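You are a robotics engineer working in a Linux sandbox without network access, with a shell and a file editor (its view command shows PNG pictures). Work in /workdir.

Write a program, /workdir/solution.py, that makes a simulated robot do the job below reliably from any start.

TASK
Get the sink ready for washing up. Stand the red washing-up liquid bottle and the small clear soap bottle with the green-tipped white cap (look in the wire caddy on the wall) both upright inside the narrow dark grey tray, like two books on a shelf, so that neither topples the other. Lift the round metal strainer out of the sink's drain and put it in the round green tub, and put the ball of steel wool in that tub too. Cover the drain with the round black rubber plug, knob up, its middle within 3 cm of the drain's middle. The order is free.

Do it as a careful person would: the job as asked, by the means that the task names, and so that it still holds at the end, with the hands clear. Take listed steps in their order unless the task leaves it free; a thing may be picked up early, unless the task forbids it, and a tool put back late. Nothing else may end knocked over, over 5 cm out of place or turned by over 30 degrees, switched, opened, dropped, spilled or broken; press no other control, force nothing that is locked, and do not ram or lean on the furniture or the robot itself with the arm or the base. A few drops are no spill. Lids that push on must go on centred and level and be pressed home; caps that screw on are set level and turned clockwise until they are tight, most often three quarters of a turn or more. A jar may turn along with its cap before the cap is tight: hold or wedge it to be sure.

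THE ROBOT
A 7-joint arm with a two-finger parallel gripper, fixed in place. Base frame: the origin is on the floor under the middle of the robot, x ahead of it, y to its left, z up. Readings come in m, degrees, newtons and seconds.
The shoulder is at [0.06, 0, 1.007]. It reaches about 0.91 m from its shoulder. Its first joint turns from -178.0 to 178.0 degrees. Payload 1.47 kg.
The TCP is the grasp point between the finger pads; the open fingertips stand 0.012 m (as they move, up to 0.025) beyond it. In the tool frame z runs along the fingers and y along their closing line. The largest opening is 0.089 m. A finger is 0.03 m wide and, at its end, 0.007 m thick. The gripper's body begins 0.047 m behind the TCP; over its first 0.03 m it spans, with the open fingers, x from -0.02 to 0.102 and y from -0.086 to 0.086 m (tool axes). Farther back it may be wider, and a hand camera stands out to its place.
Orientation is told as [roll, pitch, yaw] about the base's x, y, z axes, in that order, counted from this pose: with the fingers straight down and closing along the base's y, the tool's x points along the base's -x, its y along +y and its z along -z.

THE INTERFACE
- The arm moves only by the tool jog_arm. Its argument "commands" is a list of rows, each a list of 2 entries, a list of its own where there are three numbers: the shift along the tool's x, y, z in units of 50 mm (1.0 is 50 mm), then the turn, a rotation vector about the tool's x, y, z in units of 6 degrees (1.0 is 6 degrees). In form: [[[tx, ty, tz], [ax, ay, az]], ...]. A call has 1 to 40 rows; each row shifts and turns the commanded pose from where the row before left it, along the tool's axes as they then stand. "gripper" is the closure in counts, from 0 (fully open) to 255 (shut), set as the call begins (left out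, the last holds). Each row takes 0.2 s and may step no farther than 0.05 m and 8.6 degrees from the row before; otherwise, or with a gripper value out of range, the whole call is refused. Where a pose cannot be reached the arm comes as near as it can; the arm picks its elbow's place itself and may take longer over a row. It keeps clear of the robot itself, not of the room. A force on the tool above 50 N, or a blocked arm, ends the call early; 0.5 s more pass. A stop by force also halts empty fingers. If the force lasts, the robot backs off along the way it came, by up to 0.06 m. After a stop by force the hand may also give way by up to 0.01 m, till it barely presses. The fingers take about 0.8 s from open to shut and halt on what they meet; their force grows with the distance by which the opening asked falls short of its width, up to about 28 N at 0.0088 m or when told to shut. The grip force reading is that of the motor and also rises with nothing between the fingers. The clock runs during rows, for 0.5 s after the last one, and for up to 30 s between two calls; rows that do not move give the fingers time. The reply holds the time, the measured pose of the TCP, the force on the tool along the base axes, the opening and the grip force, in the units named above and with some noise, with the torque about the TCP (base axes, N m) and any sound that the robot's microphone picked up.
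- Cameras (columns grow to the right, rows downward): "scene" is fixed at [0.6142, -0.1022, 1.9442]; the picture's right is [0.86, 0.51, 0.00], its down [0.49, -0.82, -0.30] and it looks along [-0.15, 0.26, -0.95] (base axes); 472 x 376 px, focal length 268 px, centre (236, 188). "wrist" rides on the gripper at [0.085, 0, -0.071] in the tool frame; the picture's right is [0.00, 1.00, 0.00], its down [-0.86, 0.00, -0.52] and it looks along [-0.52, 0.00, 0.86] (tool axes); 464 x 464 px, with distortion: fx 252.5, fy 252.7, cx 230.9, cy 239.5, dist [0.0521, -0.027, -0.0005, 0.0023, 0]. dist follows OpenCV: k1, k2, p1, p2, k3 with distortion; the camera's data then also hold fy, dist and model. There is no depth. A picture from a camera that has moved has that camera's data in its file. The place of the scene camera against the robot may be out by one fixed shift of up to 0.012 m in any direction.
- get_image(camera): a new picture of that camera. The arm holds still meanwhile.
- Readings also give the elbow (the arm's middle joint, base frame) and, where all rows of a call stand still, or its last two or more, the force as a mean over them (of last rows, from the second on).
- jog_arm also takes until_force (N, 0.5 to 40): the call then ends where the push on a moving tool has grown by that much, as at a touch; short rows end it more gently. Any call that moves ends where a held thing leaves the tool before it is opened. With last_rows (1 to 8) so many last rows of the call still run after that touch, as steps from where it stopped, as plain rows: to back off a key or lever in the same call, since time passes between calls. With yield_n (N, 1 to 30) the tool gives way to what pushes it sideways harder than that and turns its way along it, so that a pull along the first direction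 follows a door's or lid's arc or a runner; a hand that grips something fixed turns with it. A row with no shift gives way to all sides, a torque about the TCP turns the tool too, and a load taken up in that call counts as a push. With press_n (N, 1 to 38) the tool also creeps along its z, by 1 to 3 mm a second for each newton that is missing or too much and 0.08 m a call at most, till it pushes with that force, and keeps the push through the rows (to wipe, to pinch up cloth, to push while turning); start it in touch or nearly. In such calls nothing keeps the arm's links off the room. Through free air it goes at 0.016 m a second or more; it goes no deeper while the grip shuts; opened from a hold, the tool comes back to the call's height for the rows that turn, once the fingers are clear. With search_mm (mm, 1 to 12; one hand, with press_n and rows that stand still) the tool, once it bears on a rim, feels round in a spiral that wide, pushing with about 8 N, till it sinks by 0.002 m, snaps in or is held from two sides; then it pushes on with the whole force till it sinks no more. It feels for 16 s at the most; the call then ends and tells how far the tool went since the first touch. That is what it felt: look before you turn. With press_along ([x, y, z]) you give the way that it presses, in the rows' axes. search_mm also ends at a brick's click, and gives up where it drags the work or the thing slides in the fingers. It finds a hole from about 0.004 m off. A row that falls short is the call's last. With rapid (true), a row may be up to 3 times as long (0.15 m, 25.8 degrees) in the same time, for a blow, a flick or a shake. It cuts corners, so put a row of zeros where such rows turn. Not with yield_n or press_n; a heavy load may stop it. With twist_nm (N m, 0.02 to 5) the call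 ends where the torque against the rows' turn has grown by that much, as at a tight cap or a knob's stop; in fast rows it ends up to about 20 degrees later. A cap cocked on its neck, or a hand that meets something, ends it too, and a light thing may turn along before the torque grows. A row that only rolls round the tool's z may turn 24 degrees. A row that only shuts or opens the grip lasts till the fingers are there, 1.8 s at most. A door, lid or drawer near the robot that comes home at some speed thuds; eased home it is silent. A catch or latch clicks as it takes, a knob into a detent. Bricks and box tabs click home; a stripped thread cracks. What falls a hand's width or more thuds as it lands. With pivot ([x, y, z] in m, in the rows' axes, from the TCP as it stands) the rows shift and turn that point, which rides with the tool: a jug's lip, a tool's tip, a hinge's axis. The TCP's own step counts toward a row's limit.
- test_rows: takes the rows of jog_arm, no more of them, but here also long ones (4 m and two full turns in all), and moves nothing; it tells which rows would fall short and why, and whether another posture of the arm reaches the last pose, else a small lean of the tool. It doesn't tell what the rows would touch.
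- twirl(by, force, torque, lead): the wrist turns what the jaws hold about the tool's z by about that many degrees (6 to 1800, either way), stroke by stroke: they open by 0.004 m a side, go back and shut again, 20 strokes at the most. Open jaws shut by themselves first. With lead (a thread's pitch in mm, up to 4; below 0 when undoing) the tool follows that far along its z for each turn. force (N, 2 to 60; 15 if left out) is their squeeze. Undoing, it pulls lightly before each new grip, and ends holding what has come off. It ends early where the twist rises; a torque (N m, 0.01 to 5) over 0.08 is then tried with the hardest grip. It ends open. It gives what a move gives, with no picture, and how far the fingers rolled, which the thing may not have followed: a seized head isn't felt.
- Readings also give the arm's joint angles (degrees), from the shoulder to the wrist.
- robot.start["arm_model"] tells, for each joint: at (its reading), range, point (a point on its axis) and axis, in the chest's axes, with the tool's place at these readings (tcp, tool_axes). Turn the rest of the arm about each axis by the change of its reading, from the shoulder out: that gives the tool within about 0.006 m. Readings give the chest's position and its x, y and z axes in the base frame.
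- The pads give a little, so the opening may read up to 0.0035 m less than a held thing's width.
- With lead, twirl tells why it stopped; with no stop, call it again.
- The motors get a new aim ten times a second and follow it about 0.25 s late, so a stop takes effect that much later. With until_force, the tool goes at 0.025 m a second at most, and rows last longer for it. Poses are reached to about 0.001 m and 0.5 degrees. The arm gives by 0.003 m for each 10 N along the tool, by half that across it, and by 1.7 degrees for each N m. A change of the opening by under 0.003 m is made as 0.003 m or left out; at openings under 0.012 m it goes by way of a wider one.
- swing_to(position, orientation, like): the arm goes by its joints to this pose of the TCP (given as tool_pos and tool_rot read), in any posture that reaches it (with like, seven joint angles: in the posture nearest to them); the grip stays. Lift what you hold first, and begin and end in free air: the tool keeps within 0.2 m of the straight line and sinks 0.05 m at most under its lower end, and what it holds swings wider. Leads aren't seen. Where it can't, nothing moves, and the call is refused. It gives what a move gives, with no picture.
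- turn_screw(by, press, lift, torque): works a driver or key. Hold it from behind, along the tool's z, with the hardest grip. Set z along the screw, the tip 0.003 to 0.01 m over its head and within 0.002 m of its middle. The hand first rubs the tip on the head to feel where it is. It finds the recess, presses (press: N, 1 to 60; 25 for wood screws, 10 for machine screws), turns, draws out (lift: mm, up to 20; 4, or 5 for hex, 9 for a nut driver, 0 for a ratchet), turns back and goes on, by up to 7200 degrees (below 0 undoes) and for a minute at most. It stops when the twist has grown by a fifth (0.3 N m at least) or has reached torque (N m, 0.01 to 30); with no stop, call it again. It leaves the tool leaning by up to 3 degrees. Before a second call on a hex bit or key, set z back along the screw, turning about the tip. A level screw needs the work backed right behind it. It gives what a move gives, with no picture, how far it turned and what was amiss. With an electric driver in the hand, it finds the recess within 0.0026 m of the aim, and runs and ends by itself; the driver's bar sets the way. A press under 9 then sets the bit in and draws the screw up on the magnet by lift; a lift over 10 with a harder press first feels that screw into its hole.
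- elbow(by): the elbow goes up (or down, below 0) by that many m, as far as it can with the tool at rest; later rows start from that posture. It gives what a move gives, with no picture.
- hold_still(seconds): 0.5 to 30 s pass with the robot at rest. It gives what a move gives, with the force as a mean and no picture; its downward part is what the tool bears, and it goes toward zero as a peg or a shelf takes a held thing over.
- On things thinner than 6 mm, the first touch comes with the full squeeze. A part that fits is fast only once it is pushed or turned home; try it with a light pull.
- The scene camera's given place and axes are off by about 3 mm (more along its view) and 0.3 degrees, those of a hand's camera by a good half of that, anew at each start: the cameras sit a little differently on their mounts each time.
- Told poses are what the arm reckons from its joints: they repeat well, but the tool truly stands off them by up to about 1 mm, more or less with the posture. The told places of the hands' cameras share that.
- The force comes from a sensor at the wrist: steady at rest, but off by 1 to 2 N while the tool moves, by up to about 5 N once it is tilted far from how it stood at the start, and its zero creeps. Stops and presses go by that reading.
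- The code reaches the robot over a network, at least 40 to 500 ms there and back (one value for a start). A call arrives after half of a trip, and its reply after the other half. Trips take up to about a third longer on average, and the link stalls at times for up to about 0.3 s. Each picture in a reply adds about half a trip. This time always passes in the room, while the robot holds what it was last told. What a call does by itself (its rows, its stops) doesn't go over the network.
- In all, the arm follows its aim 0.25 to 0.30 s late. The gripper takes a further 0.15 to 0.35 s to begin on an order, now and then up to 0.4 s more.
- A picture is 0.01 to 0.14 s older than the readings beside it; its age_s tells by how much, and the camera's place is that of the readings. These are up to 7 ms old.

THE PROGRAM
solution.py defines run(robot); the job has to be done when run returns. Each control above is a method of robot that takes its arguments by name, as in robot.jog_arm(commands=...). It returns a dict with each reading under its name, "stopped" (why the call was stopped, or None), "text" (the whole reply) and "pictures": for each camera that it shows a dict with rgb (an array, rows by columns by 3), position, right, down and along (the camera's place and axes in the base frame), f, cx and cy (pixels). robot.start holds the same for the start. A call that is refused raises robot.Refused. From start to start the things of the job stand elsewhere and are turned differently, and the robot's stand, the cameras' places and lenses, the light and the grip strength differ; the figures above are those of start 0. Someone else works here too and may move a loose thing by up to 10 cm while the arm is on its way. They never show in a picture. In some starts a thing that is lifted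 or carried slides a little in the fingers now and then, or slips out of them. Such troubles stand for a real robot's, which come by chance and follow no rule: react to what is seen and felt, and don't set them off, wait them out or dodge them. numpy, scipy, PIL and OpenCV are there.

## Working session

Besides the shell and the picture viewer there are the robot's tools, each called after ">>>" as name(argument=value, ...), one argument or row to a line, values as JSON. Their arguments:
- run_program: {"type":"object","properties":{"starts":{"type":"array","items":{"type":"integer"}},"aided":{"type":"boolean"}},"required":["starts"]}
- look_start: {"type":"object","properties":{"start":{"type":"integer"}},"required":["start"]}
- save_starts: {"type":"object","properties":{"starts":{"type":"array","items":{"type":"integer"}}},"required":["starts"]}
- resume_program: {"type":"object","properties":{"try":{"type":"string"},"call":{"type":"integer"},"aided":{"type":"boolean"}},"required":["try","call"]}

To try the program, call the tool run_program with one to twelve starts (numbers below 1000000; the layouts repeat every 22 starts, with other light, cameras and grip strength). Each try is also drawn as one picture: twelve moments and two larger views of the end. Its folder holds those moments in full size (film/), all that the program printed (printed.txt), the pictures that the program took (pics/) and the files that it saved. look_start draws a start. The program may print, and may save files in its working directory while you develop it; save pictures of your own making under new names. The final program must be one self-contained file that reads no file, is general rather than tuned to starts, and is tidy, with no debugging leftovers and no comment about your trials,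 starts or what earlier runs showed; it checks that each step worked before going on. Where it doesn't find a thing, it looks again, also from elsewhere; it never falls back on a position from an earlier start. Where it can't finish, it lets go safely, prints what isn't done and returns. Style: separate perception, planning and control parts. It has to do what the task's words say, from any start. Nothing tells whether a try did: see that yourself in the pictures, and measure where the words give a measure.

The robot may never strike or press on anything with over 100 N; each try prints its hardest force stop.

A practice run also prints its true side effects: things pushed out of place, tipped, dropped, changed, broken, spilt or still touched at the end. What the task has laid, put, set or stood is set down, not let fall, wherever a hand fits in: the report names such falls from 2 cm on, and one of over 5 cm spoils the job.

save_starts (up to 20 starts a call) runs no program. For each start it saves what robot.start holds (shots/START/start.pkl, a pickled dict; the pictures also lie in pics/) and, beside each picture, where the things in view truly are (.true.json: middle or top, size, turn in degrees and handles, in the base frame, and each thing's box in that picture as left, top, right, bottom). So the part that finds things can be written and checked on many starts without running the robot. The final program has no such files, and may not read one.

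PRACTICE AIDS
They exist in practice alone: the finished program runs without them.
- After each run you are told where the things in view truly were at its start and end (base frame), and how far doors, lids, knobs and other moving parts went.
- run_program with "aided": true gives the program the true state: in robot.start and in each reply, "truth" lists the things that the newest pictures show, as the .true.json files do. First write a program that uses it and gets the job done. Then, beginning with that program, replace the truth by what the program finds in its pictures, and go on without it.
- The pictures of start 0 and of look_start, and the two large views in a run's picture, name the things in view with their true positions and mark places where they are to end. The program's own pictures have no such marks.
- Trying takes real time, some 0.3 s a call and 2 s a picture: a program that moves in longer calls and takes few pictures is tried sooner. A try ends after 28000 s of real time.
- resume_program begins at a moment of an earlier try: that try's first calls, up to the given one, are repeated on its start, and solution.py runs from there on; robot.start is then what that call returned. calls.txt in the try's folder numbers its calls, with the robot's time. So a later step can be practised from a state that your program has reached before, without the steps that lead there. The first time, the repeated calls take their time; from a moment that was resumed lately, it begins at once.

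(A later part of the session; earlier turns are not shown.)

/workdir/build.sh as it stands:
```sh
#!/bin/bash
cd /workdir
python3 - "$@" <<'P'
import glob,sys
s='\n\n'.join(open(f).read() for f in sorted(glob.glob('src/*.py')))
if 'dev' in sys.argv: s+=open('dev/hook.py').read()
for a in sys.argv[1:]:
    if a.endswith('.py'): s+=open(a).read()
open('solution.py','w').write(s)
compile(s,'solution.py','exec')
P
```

```bash
cd /workdir && cat src/c_planning.py
```

```text
# ======================================================================================
# Planning
# ======================================================================================

def hand_axes(azimuth, lean):
    """Tool axes with the fingers leaning from straight down to an azimuth, camera uppermost."""
    z = heading(azimuth) * np.sin(lean) - UP * np.cos(lean)
    x = heading(azimuth) * np.cos(lean) + UP * np.sin(lean)
    return np.stack([x, np.cross(z, x), z], axis=1)


def facing(axes):
    """The azimuth of tool axes whose closing line is level."""
    return float(np.arctan2(axes[0, 1], -axes[1, 1]))


def turn_between(a, b):
    return float(Rotation.from_matrix(a @ b.T).magnitude())


def between(a, b, share):
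    turn = Rotation.from_matrix(b.axes @ a.axes.T).as_rotvec()
    return Pose(a.place + share * (b.place - a.place),
                Rotation.from_rotvec(share * turn).as_matrix() @ a.axes)


class Kinematics:
    """The arm's model; every method works on many postures at once."""

    def __init__(self, start):
        model = start["arm_model"]
        chest = Pose(np.array(start["chest position"], float), np.array(start["chest axes"], float).T)
        self.rest, self.limits = np.radians(model["at"]), np.radians(model["range"])
        self.points = chest.outer(model["point"])
        self.axes = unit(np.array(model["axis"]) @ chest.axes.T)
        self.tool = Pose(chest.outer(model["tcp"]),
                         Rotation.from_matrix(chest.axes @ np.array(model["tool_axes"]).T).as_matrix())

    def azimuth(self, point):
        """The direction from the shoulder to a point."""
        return float(np.arctan2(point[1] - self.points[0, 1], point[0] - self.points[0, 0]))

    def chain(self, joints):
        """The joints' points and axes, and the tool's place and axes."""
        turn, shift = np.tile(np.eye(3), (len(joints), 1, 1)), np.zeros((len(joints), 3))
        points, axes = [], []
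        for point, axis, angle in zip(self.points, self.axes, (joints - self.rest).T):
            points.append(turn @ point + shift)
            axes.append(turn @ axis)
            turn = turn @ Rotation.from_rotvec(angle[:, None] * axis).as_matrix()
            shift = points[-1] - turn @ point
        return np.stack(points, 1), np.stack(axes, 1), turn @ self.tool.place + shift, turn @ self.tool.axes

    def pose(self, joints):
        _, _, places, axes = self.chain(joints[None])
        return Pose(places[0], axes[0])

    def solve(self, poses):
        """Elbow-up postures for tool poses, and which of them truly reach their pose."""
        places, goals = np.array([p.place for p in poses]), np.array([p.axes for p in poses])
        joints = np.tile(np.radians([0.0, 15, 0, 100, 0, 50, 0]), (len(poses), 1))
        joints[:, 0] = [self.azimuth(p.outer([0, 0, -0.24])) for p in poses]
        joints[:, 6] = 0.8 * wrap(joints[:, 0] - [facing(axes) for axes in goals])
        unwanted = np.array([0, 0, 0.35, 0, 0.12, 0, 0.03])
        for count in range(45):
            points, axes, place, turn = self.chain(joints)
            twist = Rotation.from_matrix(goals @ turn.transpose(0, 2, 1)).as_rotvec()
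            miss = np.concatenate([places - place, 0.25 * twist], axis=1)
            jacobian = np.concatenate([np.cross(axes, place[:, None] - points), 0.25 * axes], axis=2)
            inverse = jacobian @ np.linalg.inv(jacobian.transpose(0, 2, 1) @ jacobian + 1e-4 * np.eye(6))
            relax = -unwanted * joints * (2.0 if count < 36 else 0.0)
            rest = miss - np.einsum("nij,ni->nj", jacobian, relax)
            step = relax + np.einsum("nij,nj->ni", inverse, rest)
            step *= np.minimum(1, 0.3 / (np.abs(step).max(axis=1, keepdims=True) + 1e-9))
            joints = np.clip(joints + step, self.limits[:, 0] + 8 * DEG, self.limits[:, 1] - 8 * DEG)
            joints[:, 3] = np.maximum(joints[:, 3], 36 * DEG)
        return joints, np.linalg.norm(miss, axis=1) < 5e-4

    def spheres(self, joints, extra):
        """Balls that fill the arm, and further ones (x, y, z, radius) that ride with the tool."""
        points, axes, place, turn = self.chain(joints)
        elbow, wrist, flange = points[:, 3], points[:, 5], points[:, 6]
        forearm = wrist - 0.14 * axes[:, 4]
        balls = [(elbow + d * axes[:, 3], 0.06) for d in (-0.06, 0.02)]
        balls += [(elbow + share * (forearm - elbow), 0.055) for share in (0.35, 0.7, 1.0)]
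        balls += [(wrist - d * axes[:, 4] - 0.06 * axes[:, 5], 0.04) for d in (0.05, 0.1)]
        balls += [(wrist + d * axes[:, 5], 0.049) for d in (-0.065, -0.035, 0.0, 0.03)]
        balls += [(flange + d * axes[:, 6], 0.045) for d in (-0.115, -0.075, -0.035, 0.005, 0.04)]
        centres = np.concatenate([np.stack([centre for centre, _ in balls], axis=1),
                                  np.einsum("nij,kj->nki", turn, extra[:, :3]) + place[:, None]], axis=1)
        return centres, np.concatenate([[radius for _, radius in balls], extra[:, 3]])


def hand_balls(opening, fingers=True, load=None):
    """Balls (x, y, z, radius) in the tool's frame that fill the hand, its camera and its load."""
    balls = [(0.085, 0, -0.075, 0.028), (0.06, 0, -0.1, 0.03)]
    for side in (-1, 1):
        balls += [(0, side * 0.018, -0.07, 0.026), (0, side * (opening / 4 + 0.046), -0.058, 0.019)]
        if fingers:
            balls += [(0, side * (opening / 2 + 0.01), -0.025, 0.018)]
            balls += [(x, side * (opening / 2 + 0.003), fingertip(opening) - 0.008, 0.009)
                      for x in (-0.008, 0.008)]
    if load:
        shape = SHAPES[load.name]
        radius = min(shape.height / 2, shape.half[1], 0.012)
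        for z in np.linspace(radius, max(shape.height - radius, radius), 1 + int(shape.height / 0.035)):
            for way in np.arange(8) * np.pi / 4:
                spot = heading(way) * [*(shape.half - radius), 0] + z * UP
                balls.append((*load.pose.outer(spot), radius + 0.002))
    return np.array(balls)


class Obstacles:
    """The fixed kitchen and the loose things, as boxes, rods and upright tubes."""

    def __init__(self, room, things):
        self.room, self.things = room, things
        x0, x1, y0, y1 = BASIN
        front, wall = WORKTOP[0], 0.255
        blocks = np.array([
            (front, x0, -2, 2, 0, COUNTER_Z + 0.003), (x1 - 0.015, wall, -2, 2, 0, COUNTER_Z + 0.003),
            (front, wall, -2, y0 + 0.015, 0, COUNTER_Z), (front, wall, y1 - 0.015, 2, 0, COUNTER_Z),
            (front, wall, -2, 2, 0, DRAIN_Z - 0.005),           # the basin's floor
            (wall, 1, -2, 2, 0, 1.07), (0.29, 1, -2, 2, 0, 3),  # wall and window
            (0.25, 1, 0.16, 2, 0, 3), (0.25, 1, -2, -0.28, 0, 3),   # curtains
            (0.163, wall, 0.008, 0.26, 0.9, CADDY_RAIL_Z),      # caddy
            (0.165, 0.2, -0.33, -0.215, 1.03, 1.31),            # towel
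            (0.058, 0.2, -0.595, -0.345, 0.8, 0.87),            # utensil holder: pan
            (0.095, 0.2, -0.595, -0.345, 0.8, 1.05),            # utensil holder: rack
            (0.19, wall, -0.69, -0.31, 0.8, 1.08),              # cutting board
            (-0.33, 0.0, -0.93, -0.865, 0.8, 0.885),            # bottle brush
            (-0.12, wall, -1.5, -0.97, 0.8, 0.96),              # dish rack
            (0.12, 0.22, 0.1, 0.27, 0.8, 0.86),                 # soap dish
            (-0.15, wall, 0.45, 1.2, 0.8, 1.1),                 # pots and paper roll
        ], float)
        self.boxes = [(Pose(block.reshape(3, 2).mean(axis=1)), np.diff(block.reshape(3, 2)).ravel() / 2)
                      for block in blocks]
        self.rods = [
            ((0.17, -2, 1.3), (0.17, 2, 1.3), 0.012),                   # rail
            ((0.155, 0.145, 1.135), (0.165, 0.135, 1.32), 0.024),       # hanging brush
            ((0.163, -0.128, 0.97), (0.163, -0.128, 1.06), 0.033),      # mixer
            ((0.163, -0.128, 1.075), (0.095, -0.187, 1.088), 0.018),    # its lever
            ((0.21, -0.21, 1.01), (0.21, -0.05, 1.01), 0.03),           # its pipes
            ((0.163, -0.128, 0.965), (0.03, -0.245, 0.985), 0.018),     # spout
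            ((0.02, -0.252, 0.975), (0.02, -0.252, 0.915), 0.022),      # its outlet
            ((0.135, 0.26, 0.83), (0.135, 0.26, 0.91), 0.035),          # filter tap
            ((0.138, 0.257, 0.93), (0.08, 0.195, 0.99), 0.02),          # its neck
            ((0.08, 0.195, 0.99), (0.05, 0.168, 0.96), 0.02),           # its outlet
            ((0.08, -0.67, 0.94), (0.14, -0.67, 0.94), 0.02),           # colander's handle
        ]
        self.tubes = [((0.107, -0.819, z), -1, radius, 0.95 - z)        # colander
                      for z, radius in ((0.82, 0.1), (0.86, 0.118), (0.915, 0.135))]
        for name, pose in things.items():
            shape, pose = SHAPES[name], room.inverse() @ pose
            if shape.is_round:
                self.tubes.append((pose.place, 0.07 if name == "tub" else -1, shape.half[0], shape.height))
            else:
                height = shape.sections[-2, 0] if name in CAPS else shape.height
                self.boxes.append((pose @ Pose(UP * height / 2), np.array([*shape.half, height / 2])))
            if name in CAPS:
                self.rods.append((pose.outer(UP * height), pose.outer(UP * (CAPS[name].height - 0.012)), 0.02))

    def without(self, *names):
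        return Obstacles(self.room, {k: pose for k, pose in self.things.items() if k not in names})

    def distance(self, points, counter=True):
        """From each point to the nearest obstacle; below 0 inside one."""
        points = self.room.inner(points)
        least = np.full(points.shape[:-1], np.inf)
        excesses = [np.abs(pose.inner(points)) - half for pose, half in self.boxes[0 if counter else 5:]]
        for foot, inner, outer, height in self.tubes:
            offset = points - foot
            radius = np.linalg.norm(offset[..., :2], axis=-1)
            excesses.append(np.stack([np.maximum(inner - radius, radius - outer),
                                      np.abs(offset[..., 2] - height / 2) - height / 2], axis=-1))
        for excess in excesses:
            least = np.minimum(least, np.linalg.norm(np.maximum(excess, 0), axis=-1)
                               + np.minimum(excess.max(axis=-1), 0))
        for a, b, radius in self.rods:
            along, offset = np.subtract(b, a), points - a
            share = np.clip(offset @ along / (along @ along), 0, 1)
            least = np.minimum(least, np.linalg.norm(offset - share[..., None] * along, axis=-1) - radius)
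        return least


@dataclass(frozen=True)
class Grip:
    """How a thing is taken from above."""
    low: float          # the fingers' lowest corner, above the thing's foot
    bite: float         # the middle of the held part, above that corner
    width: float        # of the held part
    held: tuple         # the least and most opening that tells it is held
    opening: float      # on the way in
    release: float      # opening when letting go
    lift: float         # straight up, to get it clear
    leans: tuple        # degrees, the most liked first
    rolls: tuple = (0,)     # degrees by which the hand may tip sideways
    along: float = 0.0      # on a lying bottle, from its foot to the held part


GRIPS = {
    "soap": Grip(0.090, 0.011, 0.032, (0.018, 0.042), 0.064, 0.052, 0.074, (37, 42, 48)),
    "red": Grip(0.188, 0.008, 0.031, (0.024, 0.038), 0.070, 0.056, 0.095, (25, 20, 30, 15, 36, 8)),
    "wool": Grip(0.003, 0.012, 0.050, (0.012, 0.056), 0.076, 0.058, 0.060,
                 (20, 25, 15, 30, 8, 35, 41, 48, 55, 62, 68), (0, -14, 14)),
    "strainer": Grip(0.005, 0.016, 0.008, (0.003, 0.013), 0.032, 0.024, 0.065, (15, 20, 10, 25, 30, 35)),
    "plug": Grip(0.014, 0.011, 0.017, (0.008, 0.026), 0.058, 0.040, 0.040, (8, 0, 15, 22)),
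}
LYING_GRIPS = {
    "soap": Grip(0.005, 0.016, 0.032, (0.018, 0.042), 0.060, 0.052, 0.04,
                 (-25, -15, 0, 15, 25, 35, 45), along=0.104),
    "red": Grip(0.008, 0.017, 0.078, (0.066, 0.083), 0.089, 0.089, 0.04, (-20, -10, 0, 10, 20), along=0.125),
}
HOVER = 0.075
LEG_COST = 0.5


@dataclass(frozen=True)
class Load:
    """A thing in the hand, its pose in the tool's frame, and the grip on it."""
    name: str
    pose: Pose
    grip: Grip


def grip_for(name, pose):
    return (LYING_GRIPS if pose.lies else GRIPS)[name]


def grasp_pose(grip, thing, azimuth, lean, roll=0.0):
    """The tool pose that has a thing's held part in the middle of the pads."""
    if lean < 0:
        return grasp_pose(grip, thing, azimuth + np.pi, -lean) @ Pose.level(0, 0, 0, np.pi)
    if thing.lies:
        azimuth += wrap(thing.bearing - azimuth, np.pi)
        thing = Pose(thing.outer(grip.along * UP) - (grip.low + grip.bite) * UP)
    axes, slope = hand_axes(azimuth, lean), max(np.tan(lean), 1e-6)
    near, far = -grip.bite * slope, min(grip.bite / slope, 0.03 / np.cos(lean) - grip.bite * slope)
    corner = thing.place + grip.low * UP - heading(azimuth) * (near + far) / 2
    if roll:
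        axes = Rotation.from_rotvec(roll * heading(azimuth)).as_matrix() @ axes
        corner = corner + abs(np.sin(roll)) * 0.44 * grip.opening * UP
    return Pose(corner - axes @ [-0.015, 0, fingertip(grip.width)], axes)


def approach_pose(grip, grasp):
    """Where the hand waits and looks before it goes in; the soap is come at from the front."""
    return grasp.shifted(-0.06 * grasp.axes[:, 2] + 0.02 * UP if grip is GRIPS["soap"] else HOVER * UP)


@dataclass(frozen=True)
class Goal:
    """Where a thing is to be set down."""
    pose: Pose
    rise: float             # the way in begins so far above it
    cost: float = 0.0
    beyond: float = 0.0     # the wool goes so much farther, as the hand faces


class Planner:
    """Chooses grasps, places to look from, and ways between poses."""

    def __init__(self, start, mount):
        self.arm = Kinematics(start)
        self.mount = mount      # the wrist camera's pose in the tool's frame

    def clearance(self, joints, obstacles, balls):
        centres, radii = self.arm.spheres(joints, balls)
        return (obstacles.distance(centres) - radii).min(axis=1)

    def strain(self, poses, obstacles, balls):
        """A cost for each tool pose: high near obstacles or the arm's limits, inf where it can't be."""
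        joints, reached = self.arm.solve(poses)
        gap = self.clearance(joints, obstacles, balls)
        cost = (3 * np.maximum(1 - gap / 0.035, 0) ** 2
                + np.maximum(60 * DEG - joints[:, 3], 0) ** 2 / (20 * DEG) ** 2
                + np.maximum(joints[:, 3] - 150 * DEG, 0) ** 2 / (15 * DEG) ** 2
                + joints ** 2 @ [0, 0, 0.3, 0, 0.15, 0, 0.05])
        return np.where(reached & (gap > 0.002), cost, np.inf)

    def stroke_strain(self, pairs, obstacles, opening):
        """The cost of short straight strokes, each given by its two ends."""
        cost = self.strain([pose for pair in pairs for pose in pair], obstacles,
                           hand_balls(opening, fingers=False))
        return cost.reshape(-1, 2).max(axis=1)

    def setting_poses(self, name, held, goal):
        """Tool poses that bring a held thing to a goal; the wool may be set down at any lean."""
        azimuths = self.arm.azimuth(goal.pose.place) + np.arange(-60, 61, 15) * DEG
        if name == "wool":
            return [grasp_pose(GRIPS[name], goal.pose.shifted(goal.beyond * heading(azimuth)),
                               azimuth, lean * DEG)
                    for azimuth in azimuths for lean in (10, 17, 24, 30, 36, 42)]
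        turns = (0.0,) if goal.pose.lies else (0.0, np.pi)
        if SHAPES[name].is_round:
            turns = azimuths - facing(goal.pose.axes @ held.axes.T)
        return [Pose(goal.pose.place, about_z(turn) @ goal.pose.axes) @ held.inverse() for turn in turns]

    def placings(self, name, helds, goals, obstacles, liked=None):
        """For each pose of a thing in the tool's frame: the cost, goal and tool pose of its best
        setting down. Tool axes near `liked` are preferred."""
        if name == "wool" and len(helds) > 1:
            return self.placings(name, helds[:1], goals, obstacles, liked) * len(helds)
        options = [(index, goal, tool) for index, held in enumerate(helds) for goal in goals
                   for tool in self.setting_poses(name, held, goal)]
        costs = self.stroke_strain([(tool, tool.shifted(goal.rise * UP)) for _, goal, tool in options],
                                   obstacles.without(name), GRIPS[name].release)
        best = [(np.inf, None, None)] * len(helds)
        for cost, (index, goal, tool) in zip(costs, options):
            cost += goal.cost + (0 if liked is None else turn_between(liked, tool.axes))
            if cost < best[index][0]:
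                best[index] = (cost, goal, tool)
        return best

    def transfer(self, name, goals, obstacles):
        """The cost and the (azimuth, lean, roll) of the best grasp from which a goal can be reached."""
        thing = obstacles.things[name]
        grip, around = grip_for(name, thing), obstacles.without(name)
        azimuths = self.arm.azimuth(thing.place) + np.arange(-120, 121, 10) * DEG
        if thing.lies:
            azimuths, around = thing.bearing + np.array([0, np.pi]), obstacles
        slopes = list(product(grip.leans, grip.rolls))
        angles = [(azimuth, lean * DEG, roll * DEG) for lean, roll in slopes for azimuth in azimuths]
        grasps = [grasp_pose(grip, thing, *pair) for pair in angles]
        costs = np.maximum(*(self.stroke_strain(
            [(grasp, end(grasp)) for grasp in grasps], around, opening) for end, opening in (
                (lambda grasp: approach_pose(grip, grasp), grip.opening),
                (lambda grasp: grasp.shifted(grip.lift * UP), grip.width))))
        costs += np.repeat([0.06 * grip.leans.index(lean) + 1.2 * bool(roll) for lean, roll in slopes],
                           len(azimuths))
        chosen = np.flatnonzero(np.isfinite(costs))
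        if SHAPES[name].is_round:
            chosen = np.argmin(costs.reshape(len(slopes), -1), axis=1) + len(azimuths) * np.arange(len(slopes))
        if len(chosen) == 0:
            return np.inf, None
        placings = self.placings(name, [grasps[k].inverse() @ thing for k in chosen], goals, obstacles)
        totals = costs[chosen] + [placing[0] for placing in placings]
        best = int(np.argmin(totals))
        return totals[best], angles[chosen[best]] if np.isfinite(totals[best]) else None

    def sequence(self, names, room, things):
        """The best order for moving some things, and the end of the tray for the soap (1 or -1)."""
        def cost(order, side):
            placed, total = dict(things), 0.3 * order.index("wool") if "wool" in order else 0.0
            for rank, name in enumerate(order):
                if {name, HOLDERS[name]} - {None} <= set(placed):
                    goals = goals_for(name, placed, room, side)
                    total += min(self.transfer(name, goals, Obstacles(room, placed))[0], 30 - 2 * rank)
                    placed[name] = goals[0].pose
            return total

        last = [name for name in ("strainer", "plug") if name in names]
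        orders = [order for order in permutations(name for name in names if name not in last)
                  if [name for name in order if name in CAPS] != ["red", "soap"]]
        options = list(product(orders, (1, -1) if set(CAPS) <= set(names) else (1,)))
        order, side = min(options, key=lambda option: cost(*option)) if len(options) > 1 else options[0]
        return [*order, *last], side

    def vantage(self, target, distance, obstacles, balls, slant=0.0, turn=0.0):
        """A tool pose that shows a point from about `slant` off straight above, or None.

        `turn` is the liked azimuth, counted from the arm's own direction.
        """
        sight = Rotation.from_rotvec([0, 10 * DEG, 0]).apply(self.mount.axes[:, 2])
        poses, costs = [], []
        for swing, far, lean in product(np.arange(-45, 46, 15) * DEG, (1.0, 0.85, 1.2, 1.45),
                                        np.arange(10, 81, 7) * DEG):
            axes = hand_axes(self.arm.azimuth(target) + turn + swing, lean)
            way = axes @ sight
            poses.append(Pose(target - far * distance * way - axes @ self.mount.place, axes))
            costs.append(((np.arccos(-way[2]) - slant) / (22 * DEG)) ** 2 + (swing / (40 * DEG)) ** 2
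                         + (np.log(far) / 0.3) ** 2)
        costs = costs + self.strain(poses, obstacles, balls)
        return poses[np.argmin(costs)] if np.isfinite(costs.min()) else None

    def standoff(self, above, rim, obstacles, balls):
        """A pose short of `above` from which the camera sees past the load to a holder's rim."""
        back = -heading(facing(above.axes))
        poses, costs = [], []
        for far, rise in product((0.03, 0.05, 0.07, 0.09, 0.12), (0.02, 0.05, 0.09)):
            poses.append(above.shifted(far * back + rise * UP))
            x, y, depth = (poses[-1] @ self.mount).inner(rim).T
            cut_off = np.maximum(np.abs(x), np.abs(y)) > 0.85 * depth
            behind_hand = y > np.maximum(0.1 * depth, 0.7 * np.abs(x))
            costs.append(((far - 0.07) / 0.035) ** 2 + 8 * rise + 8 * np.mean(cut_off | behind_hand))
        costs = costs + self.strain(poses, obstacles, balls)
        return poses[np.argmin(costs)] if np.isfinite(costs.min()) else above

    def route(self, joints, tool, goal, obstacles, balls, load=None):
        """Postures to swing through, one after the other, to a tool pose; None if there is no way."""
        aside = np.cross(UP, unit(goal.place - tool.place + 1e-6))
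        top = max(tool.place[2], goal.place[2])
        stops = [end.shifted(rise * UP - back * heading(self.arm.azimuth(end.place)))
                 for end in (tool, goal) for rise, back in product((0, 0.04, 0.09, 0.16, 0.24), (0, 0.08))
                 if rise or back]
        for share, shift, z in product((0.25, 0.5, 0.75), (-0.12, 0, 0.12), (0.98, 1.08, 1.18, top)):
            middle = between(tool, goal, share)
            stops.append(Pose(at_height(middle.place + shift * aside, z), middle.axes))
        postures, reached = self.arm.solve([goal] + stops)
        if not reached[0]:
            return None
        reached[1:] &= self.clearance(postures[1:], obstacles, balls) > 0.02
        nodes = np.vstack([joints, postures[reached]])
        least_gap = min(0.008, self.clearance(nodes[:2], obstacles, balls).min() - 0.006)

        def leg_costs(legs, count=None):
            a, b = nodes[np.transpose(legs)]
            count = count or 6 + int(np.abs(b - a).max() / (2.5 * DEG))
            return self.leg_costs(a, b, count, obstacles, balls, load, least_gap)

        if leg_costs([(0, 1)])[0] < joint_travel(nodes[0], nodes[1]) + 2 * LEG_COST:
            return nodes[1:2]
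        legs = np.transpose(np.triu_indices(len(nodes), 1))
        costs, checked = np.full((len(nodes),) * 2, np.inf), set()
        costs[tuple(legs.T)] = leg_costs(legs, 3)
        while path := shortest_path(costs):
            fresh = [leg for leg in map(tuple, np.sort([path[:-1], path[1:]], axis=0).T) if leg not in checked]
            if not fresh:
                return nodes[path[1:]]
            checked.update(fresh)
            costs[tuple(np.transpose(fresh))] = leg_costs(fresh)
        return None

    def leg_costs(self, a, b, count, obstacles, balls, load, least_gap):
        """What swings between postures cost in travel, near misses, and tilting or baring a load."""
        joints = np.linspace(a, b, count)
        once, again = np.unique(joints.reshape(-1, 7).round(6), axis=0, return_inverse=True)
        again = again.reshape(count, -1)
        gap = self.clearance(once, obstacles, balls)[again]
        places, axes = (values[again] for values in self.arm.chain(once)[2:])
        risk = 60 * np.maximum(1 - gap / 0.04, 0) ** 2
        if load:
            ups = axes[..., 2, :]
            wobble = np.linalg.norm(ups - np.linspace(ups[0], ups[-1], count), axis=-1)
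            overhang = WORKTOP[0] + 0.06 - obstacles.room.inner(places)[..., 0]
            risk += 2 * (wobble / (5 * DEG)) ** 2 + 150 * np.maximum(overhang, 0)
            risk += 15 * np.maximum(places[..., 2] - COUNTER_Z - 0.1, 0)
        steps = np.linalg.norm(np.diff(places, axis=0), axis=-1) + 0.002
        costs = LEG_COST + joint_travel(a, b) + np.sum(steps * (risk[1:] + risk[:-1]) / 2, axis=0)
        sinks = places[..., 2].min(axis=0) < places[[0, -1], :, 2].min(axis=0) - 0.04
        return np.where(sinks | (gap.min(axis=0) < least_gap), np.inf, costs)


def joint_travel(a, b):
    return np.linalg.norm((a - b) * [2, 2, 1, 1.5, 0.5, 0.7, 0.4], axis=-1)


def shortest_path(costs):
    """The cheapest chain of nodes from node 0 to node 1, or None."""
    totals, before = dijkstra(np.where(np.isfinite(costs), costs, 0), directed=False, indices=0,
                              return_predecessors=True)
    if not np.isfinite(totals[1]):
        return None
    path = [1]
    while path[0] != 0:
        path.insert(0, int(before[path[0]]))
    return path


def goals_for(name, things, room, side):
    """Where a thing may be set down. `side` (1 or -1) tells the soap's end of the tray."""
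    if name == "plug":
        return [Goal(Pose(at_height(room.place, DRAIN_Z)), 0.05)]
    if name in CAPS:
        tray, other = things["tray"], things.get("red" if name == "soap" else "soap")
        way = room.axes[:, 1] * (side if name == "soap" else -side)
        if other and stands_in("tray", tray, other.place):
            way = tray.place - other.place
        along = np.copysign(0.05 if name == "soap" else 0.044, way @ tray.axes[:, 0])
        place = at_height(tray.outer([along, 0, 0]), TRAY_FLOOR_Z)
        return [Goal(Pose(place, about_z(tray.yaw)), 0.094)]
    tub = at_height(things["tub"].place, TUB_FLOOR_Z)
    if name == "wool":
        return [Goal(Pose(tub + high * UP), 0.078 - high, cost + 100 * high, beyond)
                for beyond, cost in ((0.031, 0), (0.015, 1.5), (0.0, 2.5)) for high in (0, 0.009)]
    wool = things.get("wool")
    away = at_height(tub - wool.place, 0) if wool and stands_in("tub", things["tub"], wool.place) else 0 * UP
    return [Goal(Pose(tub + share * away * min(0.5, 0.014 / (np.linalg.norm(away) + 1e-9))), 0.076, 1 - share)
            for share in (1, 0)]


def parking_goals(name, obstacles):
    """Free places on the worktop, well back from its edge, to stand a thing for a while."""
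    x0, x1, y0, y1 = WORKTOP
    yaw = obstacles.things.get("tray", obstacles.room).yaw
    spots = obstacles.room.outer([(x, y, COUNTER_Z) for x in np.arange(x0 + 0.08, x1, 0.03)
                                  for y in np.arange(y0 + 0.08, y1 - 0.08, 0.03)])
    margins = obstacles.without(name).distance(spots + 0.01 * UP, counter=False) - SHAPES[name].half[0]
    turns = (0,) if SHAPES[name].is_round else (0, 45, -45, 90)
    return [Goal(Pose(spots[k], about_z(yaw + turn * DEG)), 0.04, abs(turn) / 90 + max(1 - margins[k] / 0.05, 0))
            for k in np.argsort(-margins)[:12] if margins[k] > 0.012 for turn in turns]


def laying_goals(name, room):
    """Places in the basin where a bottle that lies awkwardly can be laid, to be taken up better."""
    return [Goal(laid(name, room.outer([-0.125, along * (MARKS[name] - CAPS[name].height / 2), BASIN_Z]),
                      room.yaw + along * np.pi / 2), 0.04) for along in (1, -1)]
```

```bash
cd /workdir && cat src/d_control.py && cat dev/hook.py && cat dev/sum.sh && ls runs | tail -5
```

```text
# ======================================================================================
# Control
# ======================================================================================

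class Setback(Exception):
    """A step didn't work; the job takes stock and tries again."""


class Arm:
    """The robot's calls in terms of poses, with its newest readings."""

    FINGERS_DOWN = np.diag([-1.0, 1.0, -1.0])
    STILL = [[0.0, 0.0, 0.0], [0.0, 0.0, 0.0]]
    MOST_ROWS = 40
    TOUCH = 3.0     # N

    def __init__(self, robot):
        self.robot, self.load, self.dropped = robot, None, None
        self._read(robot.start)
        wrist = View(robot.start["pictures"]["wrist"])
        self.mount = self.tool.inverse() @ Pose(wrist.eye, wrist.axes)

    def _read(self, reply):
        turn = Rotation.from_euler("xyz", reply["tool_rot"], degrees=True).as_matrix()
        self.tool = Pose(np.array(reply["tool_pos"], float), turn @ self.FINGERS_DOWN)
        self.joints = np.radians(reply["joint angles"])
        self.opening = float(np.clip(reply["grip_width"], 0, FULL_OPENING))
        self.force = np.array(reply["wrist_force"], float)
        self.stopped = reply.get("stopped")

    def _moved(self, reply):
        """Takes in a move's readings; a load that has left the fingers is a setback."""
        self._read(reply)
        if self.load and (not self.holds(self.load.grip) or "left" in (self.stopped or "")):
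            self.load, self.dropped = None, self.load
            raise Setback(f"the {self.dropped.name} slipped")

    def holds(self, grip):
        least, most = grip.held
        return least <= self.opening <= most

    def look_round(self):
        return View(self.robot.get_image(camera="scene")["pictures"]["scene"])

    def look(self):
        view = View(self.robot.get_image(camera="wrist")["pictures"]["wrist"])
        view.hide_hand(self.tool, self.opening)
        return view

    def swing(self, pose, joints):
        """Goes by the joints to a pose; False if the robot refuses."""
        angles = Rotation.from_matrix(pose.axes @ self.FINGERS_DOWN).as_euler("xyz", degrees=True)
        try:
            reply = self.robot.swing_to(position=pose.place.tolist(), orientation=angles.tolist(),
                                        like=np.degrees(joints).tolist())
        except self.robot.Refused:
            return False
        self._moved(reply)
        if self.stopped:
            raise Setback("the arm was stopped on its way")
        return True

    def slide(self, goal, step=0.02, touch=None):
        """Goes straight to a pose in rows of `step`; False if something stops it on the way."""
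        start = self.tool
        count = int(np.ceil(max(np.linalg.norm(goal.place - start.place) / step,
                                turn_between(goal.axes, start.axes) / (4 * DEG), 1)))
        poses = [between(start, goal, k / count) for k in range(count + 1)]
        rows = [[(a.inner(b.place) / 0.05).tolist(),
                 (Rotation.from_matrix(a.axes.T @ b.axes).as_rotvec() / (6 * DEG)).tolist()]
                for a, b in zip(poses, poses[1:])]
        guard = {} if touch is None else {"until_force": touch}
        for first in range(0, count, self.MOST_ROWS):
            self._moved(self.robot.jog_arm(commands=rows[first:first + self.MOST_ROWS], **guard))
            if self.stopped:
                return False
        return True

    def feel(self, goal, slow=0.012):
        """Goes straight to a pose, slowly over the last stretch; False at a touch on the way."""
        gap = np.linalg.norm(goal.place - self.tool.place)
        if gap > slow + 0.003 and not self.slide(between(self.tool, goal, 1 - slow / gap), 0.004, self.TOUCH):
            return False
        return self.slide(goal, 0.0015, self.TOUCH)

    def set_opening(self, opening):
        closure = int(round(255 * (1 - opening / FULL_OPENING)))
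        self._read(self.robot.jog_arm(commands=[self.STILL] * 6, gripper=closure))


class Pilot:
    """Takes the arm from pose to pose, clear of all that is known to stand about."""

    def __init__(self, arm, planner, scene):
        self.arm, self.planner, self.scene = arm, planner, scene

    def obstacles(self):
        return Obstacles(self.scene.room, self.scene.things)

    def balls(self):
        return hand_balls(self.arm.opening, load=self.arm.load)

    def go(self, pose):
        postures = self.planner.route(self.arm.joints, self.arm.tool, pose, self.obstacles(),
                                      self.balls(), self.arm.load)
        if postures is None:
            raise Setback("there is no free way")
        for joints in postures:
            self._swing(joints)

    def _swing(self, joints, splits=2):
        if not self.arm.swing(self.planner.arm.pose(joints), joints):
            if splits == 0:
                raise Setback("the arm refuses the way")
            self._swing((self.arm.joints + joints) / 2, splits - 1)
            self._swing(joints, splits - 1)

    def look_at(self, point, distance, slant=0.0, turn=0.0):
        pose = self.planner.vantage(point, distance, self.obstacles(), self.balls(), slant, turn)
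        if pose is None:
            raise Setback("there is no place to look from")
        self.go(pose)
        return self.arm.look()


# ---- development hook (not part of the final program)
import pickle as _pickle, time as _time, traceback as _tb
_NAMES={'washing-up liquid bottle':'red','dish soap bottle':'soap','drain strainer':'strainer','small plastic tub':'tub','steel scourer':'wool','sink plug':'plug','storage tray':'tray','plug hole':'drain'}
_D=dict(n=0,truth={},t=0,shots=[],job=None)
_F=open('log.txt','w')
def _log(*a): print('%6.1f'%_D['t'],*a,flush=True,file=_F)
def _truth(r):
    for t in r.get('truth') or []:
        n=_NAMES.get(t['name'])
        if n:
            old=_D['truth'].get(n); held=_D.setdefault('held',set()); c=np.array(t.get('centre',t.get('top')))
            job=_D['job']
            if job and job.arm.load: held.add(job.arm.load.name)
            was=n in held
            if was and not (job.arm.load and job.arm.load.name==n): held.discard(n); _log('   REST',n,t.get('centre'),'tilt',t.get('tilt'))
            if old is not None and job and not was and np.linalg.norm(c-np.array(old.get('centre',old.get('top'))))>0.004: _log('   TRUTH',n,old.get('centre'),'->',t.get('centre'),'yaw',old.get('yaw'),t.get('yaw'),'tilt',t.get('tilt'))
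            _D['truth'][n]=t
def _err(n,pose):
    t=_D['truth'].get(n)
    if not t: return ''
    c=np.array(t.get('centre',t.get('top'))); h=t['size'][2]/2 if len(t['size'])>2 else 0
    e=(pose.outer([0,0,h])-c)*1000
    return 'err %.1f %.1f %.1f'%tuple(e)+(' yaw %.1f'%np.degrees(wrap(pose.yaw-np.radians(t['yaw']+(90 if n=='drain' else 0)),np.pi)) if n in('red','soap','tray','drain') else '')+(' truetilt %s'%t['tilt'] if t.get('tilt') else '')
class _Robot:
    def __init__(s,r): s.r=r; s.start=r.start; s.Refused=r.Refused; _truth(r.start)
    def __getattr__(s,k):
        f=getattr(s.r,k)
        def call(**kw):
            try: r=f(**kw)
            except s.Refused as e: _log('   REFUSED',k,str(e)[:160]); raise
            _D['t']=r.get('time',_D['t']); _truth(r)
            if k=='get_image':
                job=_D['job']; _D['n']+=1
                tag='/'.join(f.name for f in _tb.extract_stack()[:-1] if not f.name.startswith(('_','<')) and f.name not in('run','look','call','main','work','attempt','look_at'))
                _pickle.dump(dict(picture=r['pictures'][kw['camera']],truth=r.get('truth'),tag=tag,tool=(job.arm.tool.place,job.arm.tool.axes),opening=job.arm.opening,room=job.scene.room and (job.scene.room.place,job.scene.room.axes),
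                    load=job.arm.load and (job.arm.load.name,job.arm.load.pose.place,job.arm.load.pose.axes),things={k:(p.place,p.axes) for k,p in job.scene.things.items()}),open('v%03d.pkl'%_D['n'],'wb'))
                _log('  pic',_D['n'],tag)
            elif r.get('stopped') or kw.get('gripper')==255 or 'sound' in r and r['sound']: _log('  ',k,r.get('tool_pos'),'w',r.get('grip_width'),'F',r.get('wrist_force'),r.get('sound',''),(r.get('stopped') or '').replace('the force on the tool changed by as much as was asked; the commanded pose now lies on the row','TOUCH')[:28 if 'as was asked' in (r.get('stopped') or '') else 250])
            return r
        return call
def _wrap(cls,name,after):
    f=getattr(cls,name)
    def _g(self,*a,**k):
        t0=_time.process_time()
        try: r=f(self,*a,**k)
        except Setback as e: _log('SETBACK in',name,e); raise
        after(self,r,a,_time.process_time()-t0); return r
    setattr(cls,name,_g)
_ft=find_thing
def find_thing(view,name,room,rectangle,z,*a):
    s=_ft(view,name,room,rectangle,z,*a)
    _log('    find',name,'%.2f'%(rectangle[1]-rectangle[0]),'none' if s is None else 'sup %.2f vis %.2f %s'%(s.support,s.visible,_err(name,s.pose))+(' LIES' if s.pose.lies else ''))
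    return s
_tc=tub_contents
def tub_contents(*a):
    r=_tc(*a); _log('    find tub contents %.3f'%r[1]); return r
_wrap(Scout,'find_kitchen',lambda j,r,a,t:_log('room',_err('drain',j.scene.room.shifted(DRAIN_Z*UP))))
_wrap(Scout,'measure_soap',lambda j,r,a,t:_log('soap',_err('soap',j.scene.things['soap'])))
_wrap(Planner,'sequence',lambda j,r,a,t:_log('order',*r[0],r[1],'cpu %.1f'%t))
_wrap(Handler,'close_in',lambda j,r,a,t:_log('grasp',a[0],'az %.0f lean %.0f'%(np.degrees(facing(r[1].axes)-j.scene.room.yaw),np.degrees(np.arccos(-r[1].axes[2,2]))),_err(a[0],j.scene.things[a[0]])))
_wrap(Handler,'pick',lambda j,r,a,t:_log('picked',a[0],'cpu %.1f'%t))
_wrap(Handler,'place',lambda j,r,a,t:_log('placed',a[0],'cpu %.1f'%t))
_wrap(Handler,'line_up',lambda j,r,a,t:_log('lined',a[0],'az %.0f lean %.0f'%(np.degrees(facing(r[1].axes)-j.scene.room.yaw),np.degrees(np.arccos(-r[1].axes[2,2]))),'held',_err(a[0],j.arm.tool@j.arm.load.pose),'tilt %.1f'%np.degrees((j.arm.tool@j.arm.load.pose).tilt)))
_wrap(Handler,'lower',lambda j,r,a,t:_log('lowered',r,'%.1f mm'%(1000*(j.arm.tool.place[2]-a[1].place[2]))))
_wrap(Scout,'search',lambda j,r,a,t:_log('searched',a[0]))
_wrap(Scout,'inspect',lambda j,r,a,t:_log('inspected, lost:',j.scene.lost))
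_wrap(Pilot,'look_at',lambda j,r,a,t:None)
_wrap(Handler,'placing',lambda j,r,a,t:r[0].rise<0.045 and _log('ASIDE',j.scene.room.inner(r[0].pose.place).round(3),'lies',r[0].pose.lies,'az %.0f lean %.0f'%(np.degrees(facing(r[1].axes)-j.scene.room.yaw),np.degrees(np.arccos(-r[1].axes[2,2])))))
def run(robot):
    job=Job(_Robot(robot)); _D['job']=job
    try: job.run()
    except Exception: _log('EXC',_tb.format_exc()[-700:]); print('EXC',_tb.format_exc()[-120:])
    _log('END cpu %.0f'%_time.process_time(),'undone',job.undone(),dict(job.tries))
#!/bin/bash
for d in /workdir/runs/$1*; do echo "== $(basename $d)"; grep "SETBACK\|TRUTH\|EXC\|Error\|END\|REFUSED\|FREED\|lost\|lowered False\|left the\|thud\|searched [^s]\|searched str" $d/log.txt | grep -v "lost: set()" | awk '{k=$0; sub(/^ *[0-9.]+ /,"",k); sub(/SETBACK in [a-z_]+/,"S",k); if(k!=p)print; p=k}' | cut -c1-${2:-130} | head -${3:-14}; done
012_start31
012_start32
013_start28
014_start28
015_start28
```

```bash
cd /workdir && ./build.sh dev && wc -l solution.py
```

```text
1845 solution.py
```

>>> run_program(
  starts=[28,31],
  aided=true,
)

```text
start 28: the program ran to its end; ended at 795 s after 473 calls; force stops 0; side effects: none; picture: runs/016_start28/film.png
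truly, at the start (base frame, m): washing-up liquid bottle middle [0.298, -0.538, 0.921], turned 20.0 degrees; door tray top [0.531, -0.489, 0.824], turned 91.0 degrees; dish soap bottle middle [0.745, 0.05, 0.995], turned -90.0 degrees; drain strainer middle [0.547, -0.003, 0.629], turned -90.0 degrees; small plastic tub middle [0.355, -0.754, 0.852], turned 111.0 degrees; steel scourer middle [0.5, -0.66, 0.835], turned -90.0 degrees; sink plug middle [0.365, -0.388, 0.835], turned 166.0 degrees; plug hole top [0.547, -0.003, 0.654], turned -90.0 degrees; dish brush middle [0.706, 0.139, 1.222], turned -90.0 degrees; mixer lever middle [0.7, -0.139, 1.071], turned to -0.0 degrees (shut 0.0, open 24.0); rubber band middle [0.674, -0.162, 1.025]; rubber band middle [0.677, -0.16, 1.025]; rubber band middle [0.68, -0.157, 1.025]; rubber band middle [0.683, -0.155, 1.024]; hot-cold swing of the mixer lever middle [0.71, -0.131, 1.051], turned to 41.0 degrees (shut 41.0, open -41.0); soap bottle cap middle [0.745, 0.05, 1.051], turned -90.0 degrees
truly, at the end (base frame, m): washing-up liquid bottle middle [0.532, -0.533, 0.925], turned 92.0 degrees; door tray top [0.531, -0.489, 0.824], turned 91.0 degrees; dish soap bottle middle [0.531, -0.44, 0.875], turned -91.0 degrees; drain strainer middle [0.388, -0.576, 0.833], turned 110.0 degrees; small plastic tub middle [0.354, -0.759, 0.852], turned 111.0 degrees; steel scourer middle [0.316, -0.772, 0.845], turned -152.0 degrees; sink plug middle [0.548, -0.004, 0.669], turned -138.0 degrees; plug hole top [0.547, -0.003, 0.654], turned -90.0 degrees; cap of the red washing-up liquid bottle middle [0.532, -0.533, 1.022], turned 92.0 degrees; soap bottle cap middle [0.531, -0.44, 0.932], turned -91.0 degrees; storage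 tray middle [0.531, -0.489, 0.861], turned 91.0 degrees; wire utensil holder middle [0.672, -0.472, 0.935], turned -90.0 degrees; swivel spout middle [0.626, -0.207, 0.958], turned to 41.0 degrees (shut 41.0, open 0.0); microfibre towel middle [0.73, -0.277, 1.189], its own corners [[0.743, -0.221, 1.033], [0.744, -0.33, 1.072], [0.718, -0.318, 1.079], [0.717, -0.246, 1.063]], 6% lying open; cutting board middle [0.778, -0.5, 0.949], turned -90.0 degrees; mixer lever middle [0.7, -0.139, 1.071], turned to -0.0 degrees (shut 0.0, open 24.0)
truly, parts that move: mixer lever turns from 0 (shut) to 24 (open) degrees: -0 at the start, -0 to -0 on the way, -0 at the end; hot-cold swing of the mixer lever turns from 41 (shut) to -41 (open) degrees: 41 at the start, 41 to 41 on the way, 41 at the end; swivel spout turns from 41 (shut) to 0 (open) degrees: 41 at the start, 41 to 41 on the way, 41 at the end; filter tap knob turns from 0 (shut) to 90 (open) degrees: -0 at the start, -0 to -0 on the way, -0 at the end
Not done: put the strainer in the tub (the strainer doesn't go in).

start 31: the program ran to its end; ended at 291 s after 147 calls; force stops 0; side effects: none; picture: runs/016_start31/film.png
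truly, at the start (base frame, m): washing-up liquid bottle middle [0.261, -0.403, 0.921], turned -37.0 degrees; door tray top [0.522, -0.324, 0.824], turned 105.0 degrees; dish soap bottle middle [0.745, 0.2, 0.995], turned -90.0 degrees; drain strainer middle [0.547, 0.147, 0.629], turned -90.0 degrees; small plastic tub middle [0.329, -0.623, 0.852], turned -96.0 degrees; steel scourer middle [0.5, -0.51, 0.835], turned -90.0 degrees; sink plug middle [0.318, -0.225, 0.836], turned -5.0 degrees; plug hole top [0.547, 0.147, 0.654], turned -90.0 degrees; cap of the red washing-up liquid bottle middle [0.261, -0.403, 1.018], turned -37.0 degrees; rubber band end middle [0.629, -0.084, 0.985]; swivel spout middle [0.626, -0.057, 0.958], turned to 41.0 degrees (shut 41.0, open 0.0); rubber band middle [0.666, -0.02, 1.026]; rubber band middle [0.669, -0.017, 1.025]; microfibre towel middle [0.73, -0.127, 1.189], its own corners [[0.743, -0.071, 1.033], [0.744, -0.18, 1.072], [0.718, -0.168, 1.079], [0.717, -0.097, 1.063]], 6% lying open; rubber band middle [0.674, -0.013, 1.025]; rubber band middle [0.677, -0.01, 1.025]
truly, at the end (base frame, m): washing-up liquid bottle middle [0.535, -0.366, 0.925], turned -74.0 degrees; door tray top [0.522, -0.324, 0.824], turned 105.0 degrees; dish soap bottle middle [0.508, -0.277, 0.875], turned -72.0 degrees; drain strainer middle [0.321, -0.616, 0.85], turned -144.0 degrees; small plastic tub middle [0.329, -0.623, 0.852], turned -96.0 degrees; steel scourer middle [0.348, -0.654, 0.839], turned 179.0 degrees; sink plug middle [0.55, 0.148, 0.669], turned 53.0 degrees; plug hole top [0.547, 0.147, 0.654], turned -90.0 degrees; cap of the red washing-up liquid bottle middle [0.535, -0.366, 1.022], turned -74.0 degrees; soap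 bottle cap middle [0.508, -0.277, 0.932], turned -72.0 degrees; storage tray middle [0.522, -0.324, 0.861], turned 105.0 degrees; wire utensil holder middle [0.672, -0.322, 0.935], turned -90.0 degrees; swivel spout middle [0.626, -0.057, 0.958], turned to 41.0 degrees (shut 41.0, open 0.0); microfibre towel middle [0.73, -0.127, 1.189], its own corners [[0.743, -0.071, 1.033], [0.744, -0.18, 1.072], [0.718, -0.168, 1.079], [0.717, -0.097, 1.063]], 6% lying open; cutting board middle [0.778, -0.35, 0.949], turned -90.0 degrees; mixer lever middle [0.7, 0.01, 1.071], turned to -0.0 degrees (shut 0.0, open 24.0)
truly, parts that move: swivel spout turns from 41 (shut) to 0 (open) degrees: 41 at the start, 41 to 41 on the way, 41 at the end; filter tap knob turns from 0 (shut) to 90 (open) degrees: -0 at the start, -0 to -0 on the way, -0 at the end; mixer lever turns from 0 (shut) to 24 (open) degrees: -0 at the start, -0 to -0 on the way, -0 at the end; hot-cold swing of the mixer lever turns from 41 (shut) to -41 (open) degrees: 41 at the start, 41 to 41 on the way, 41 at the end
```

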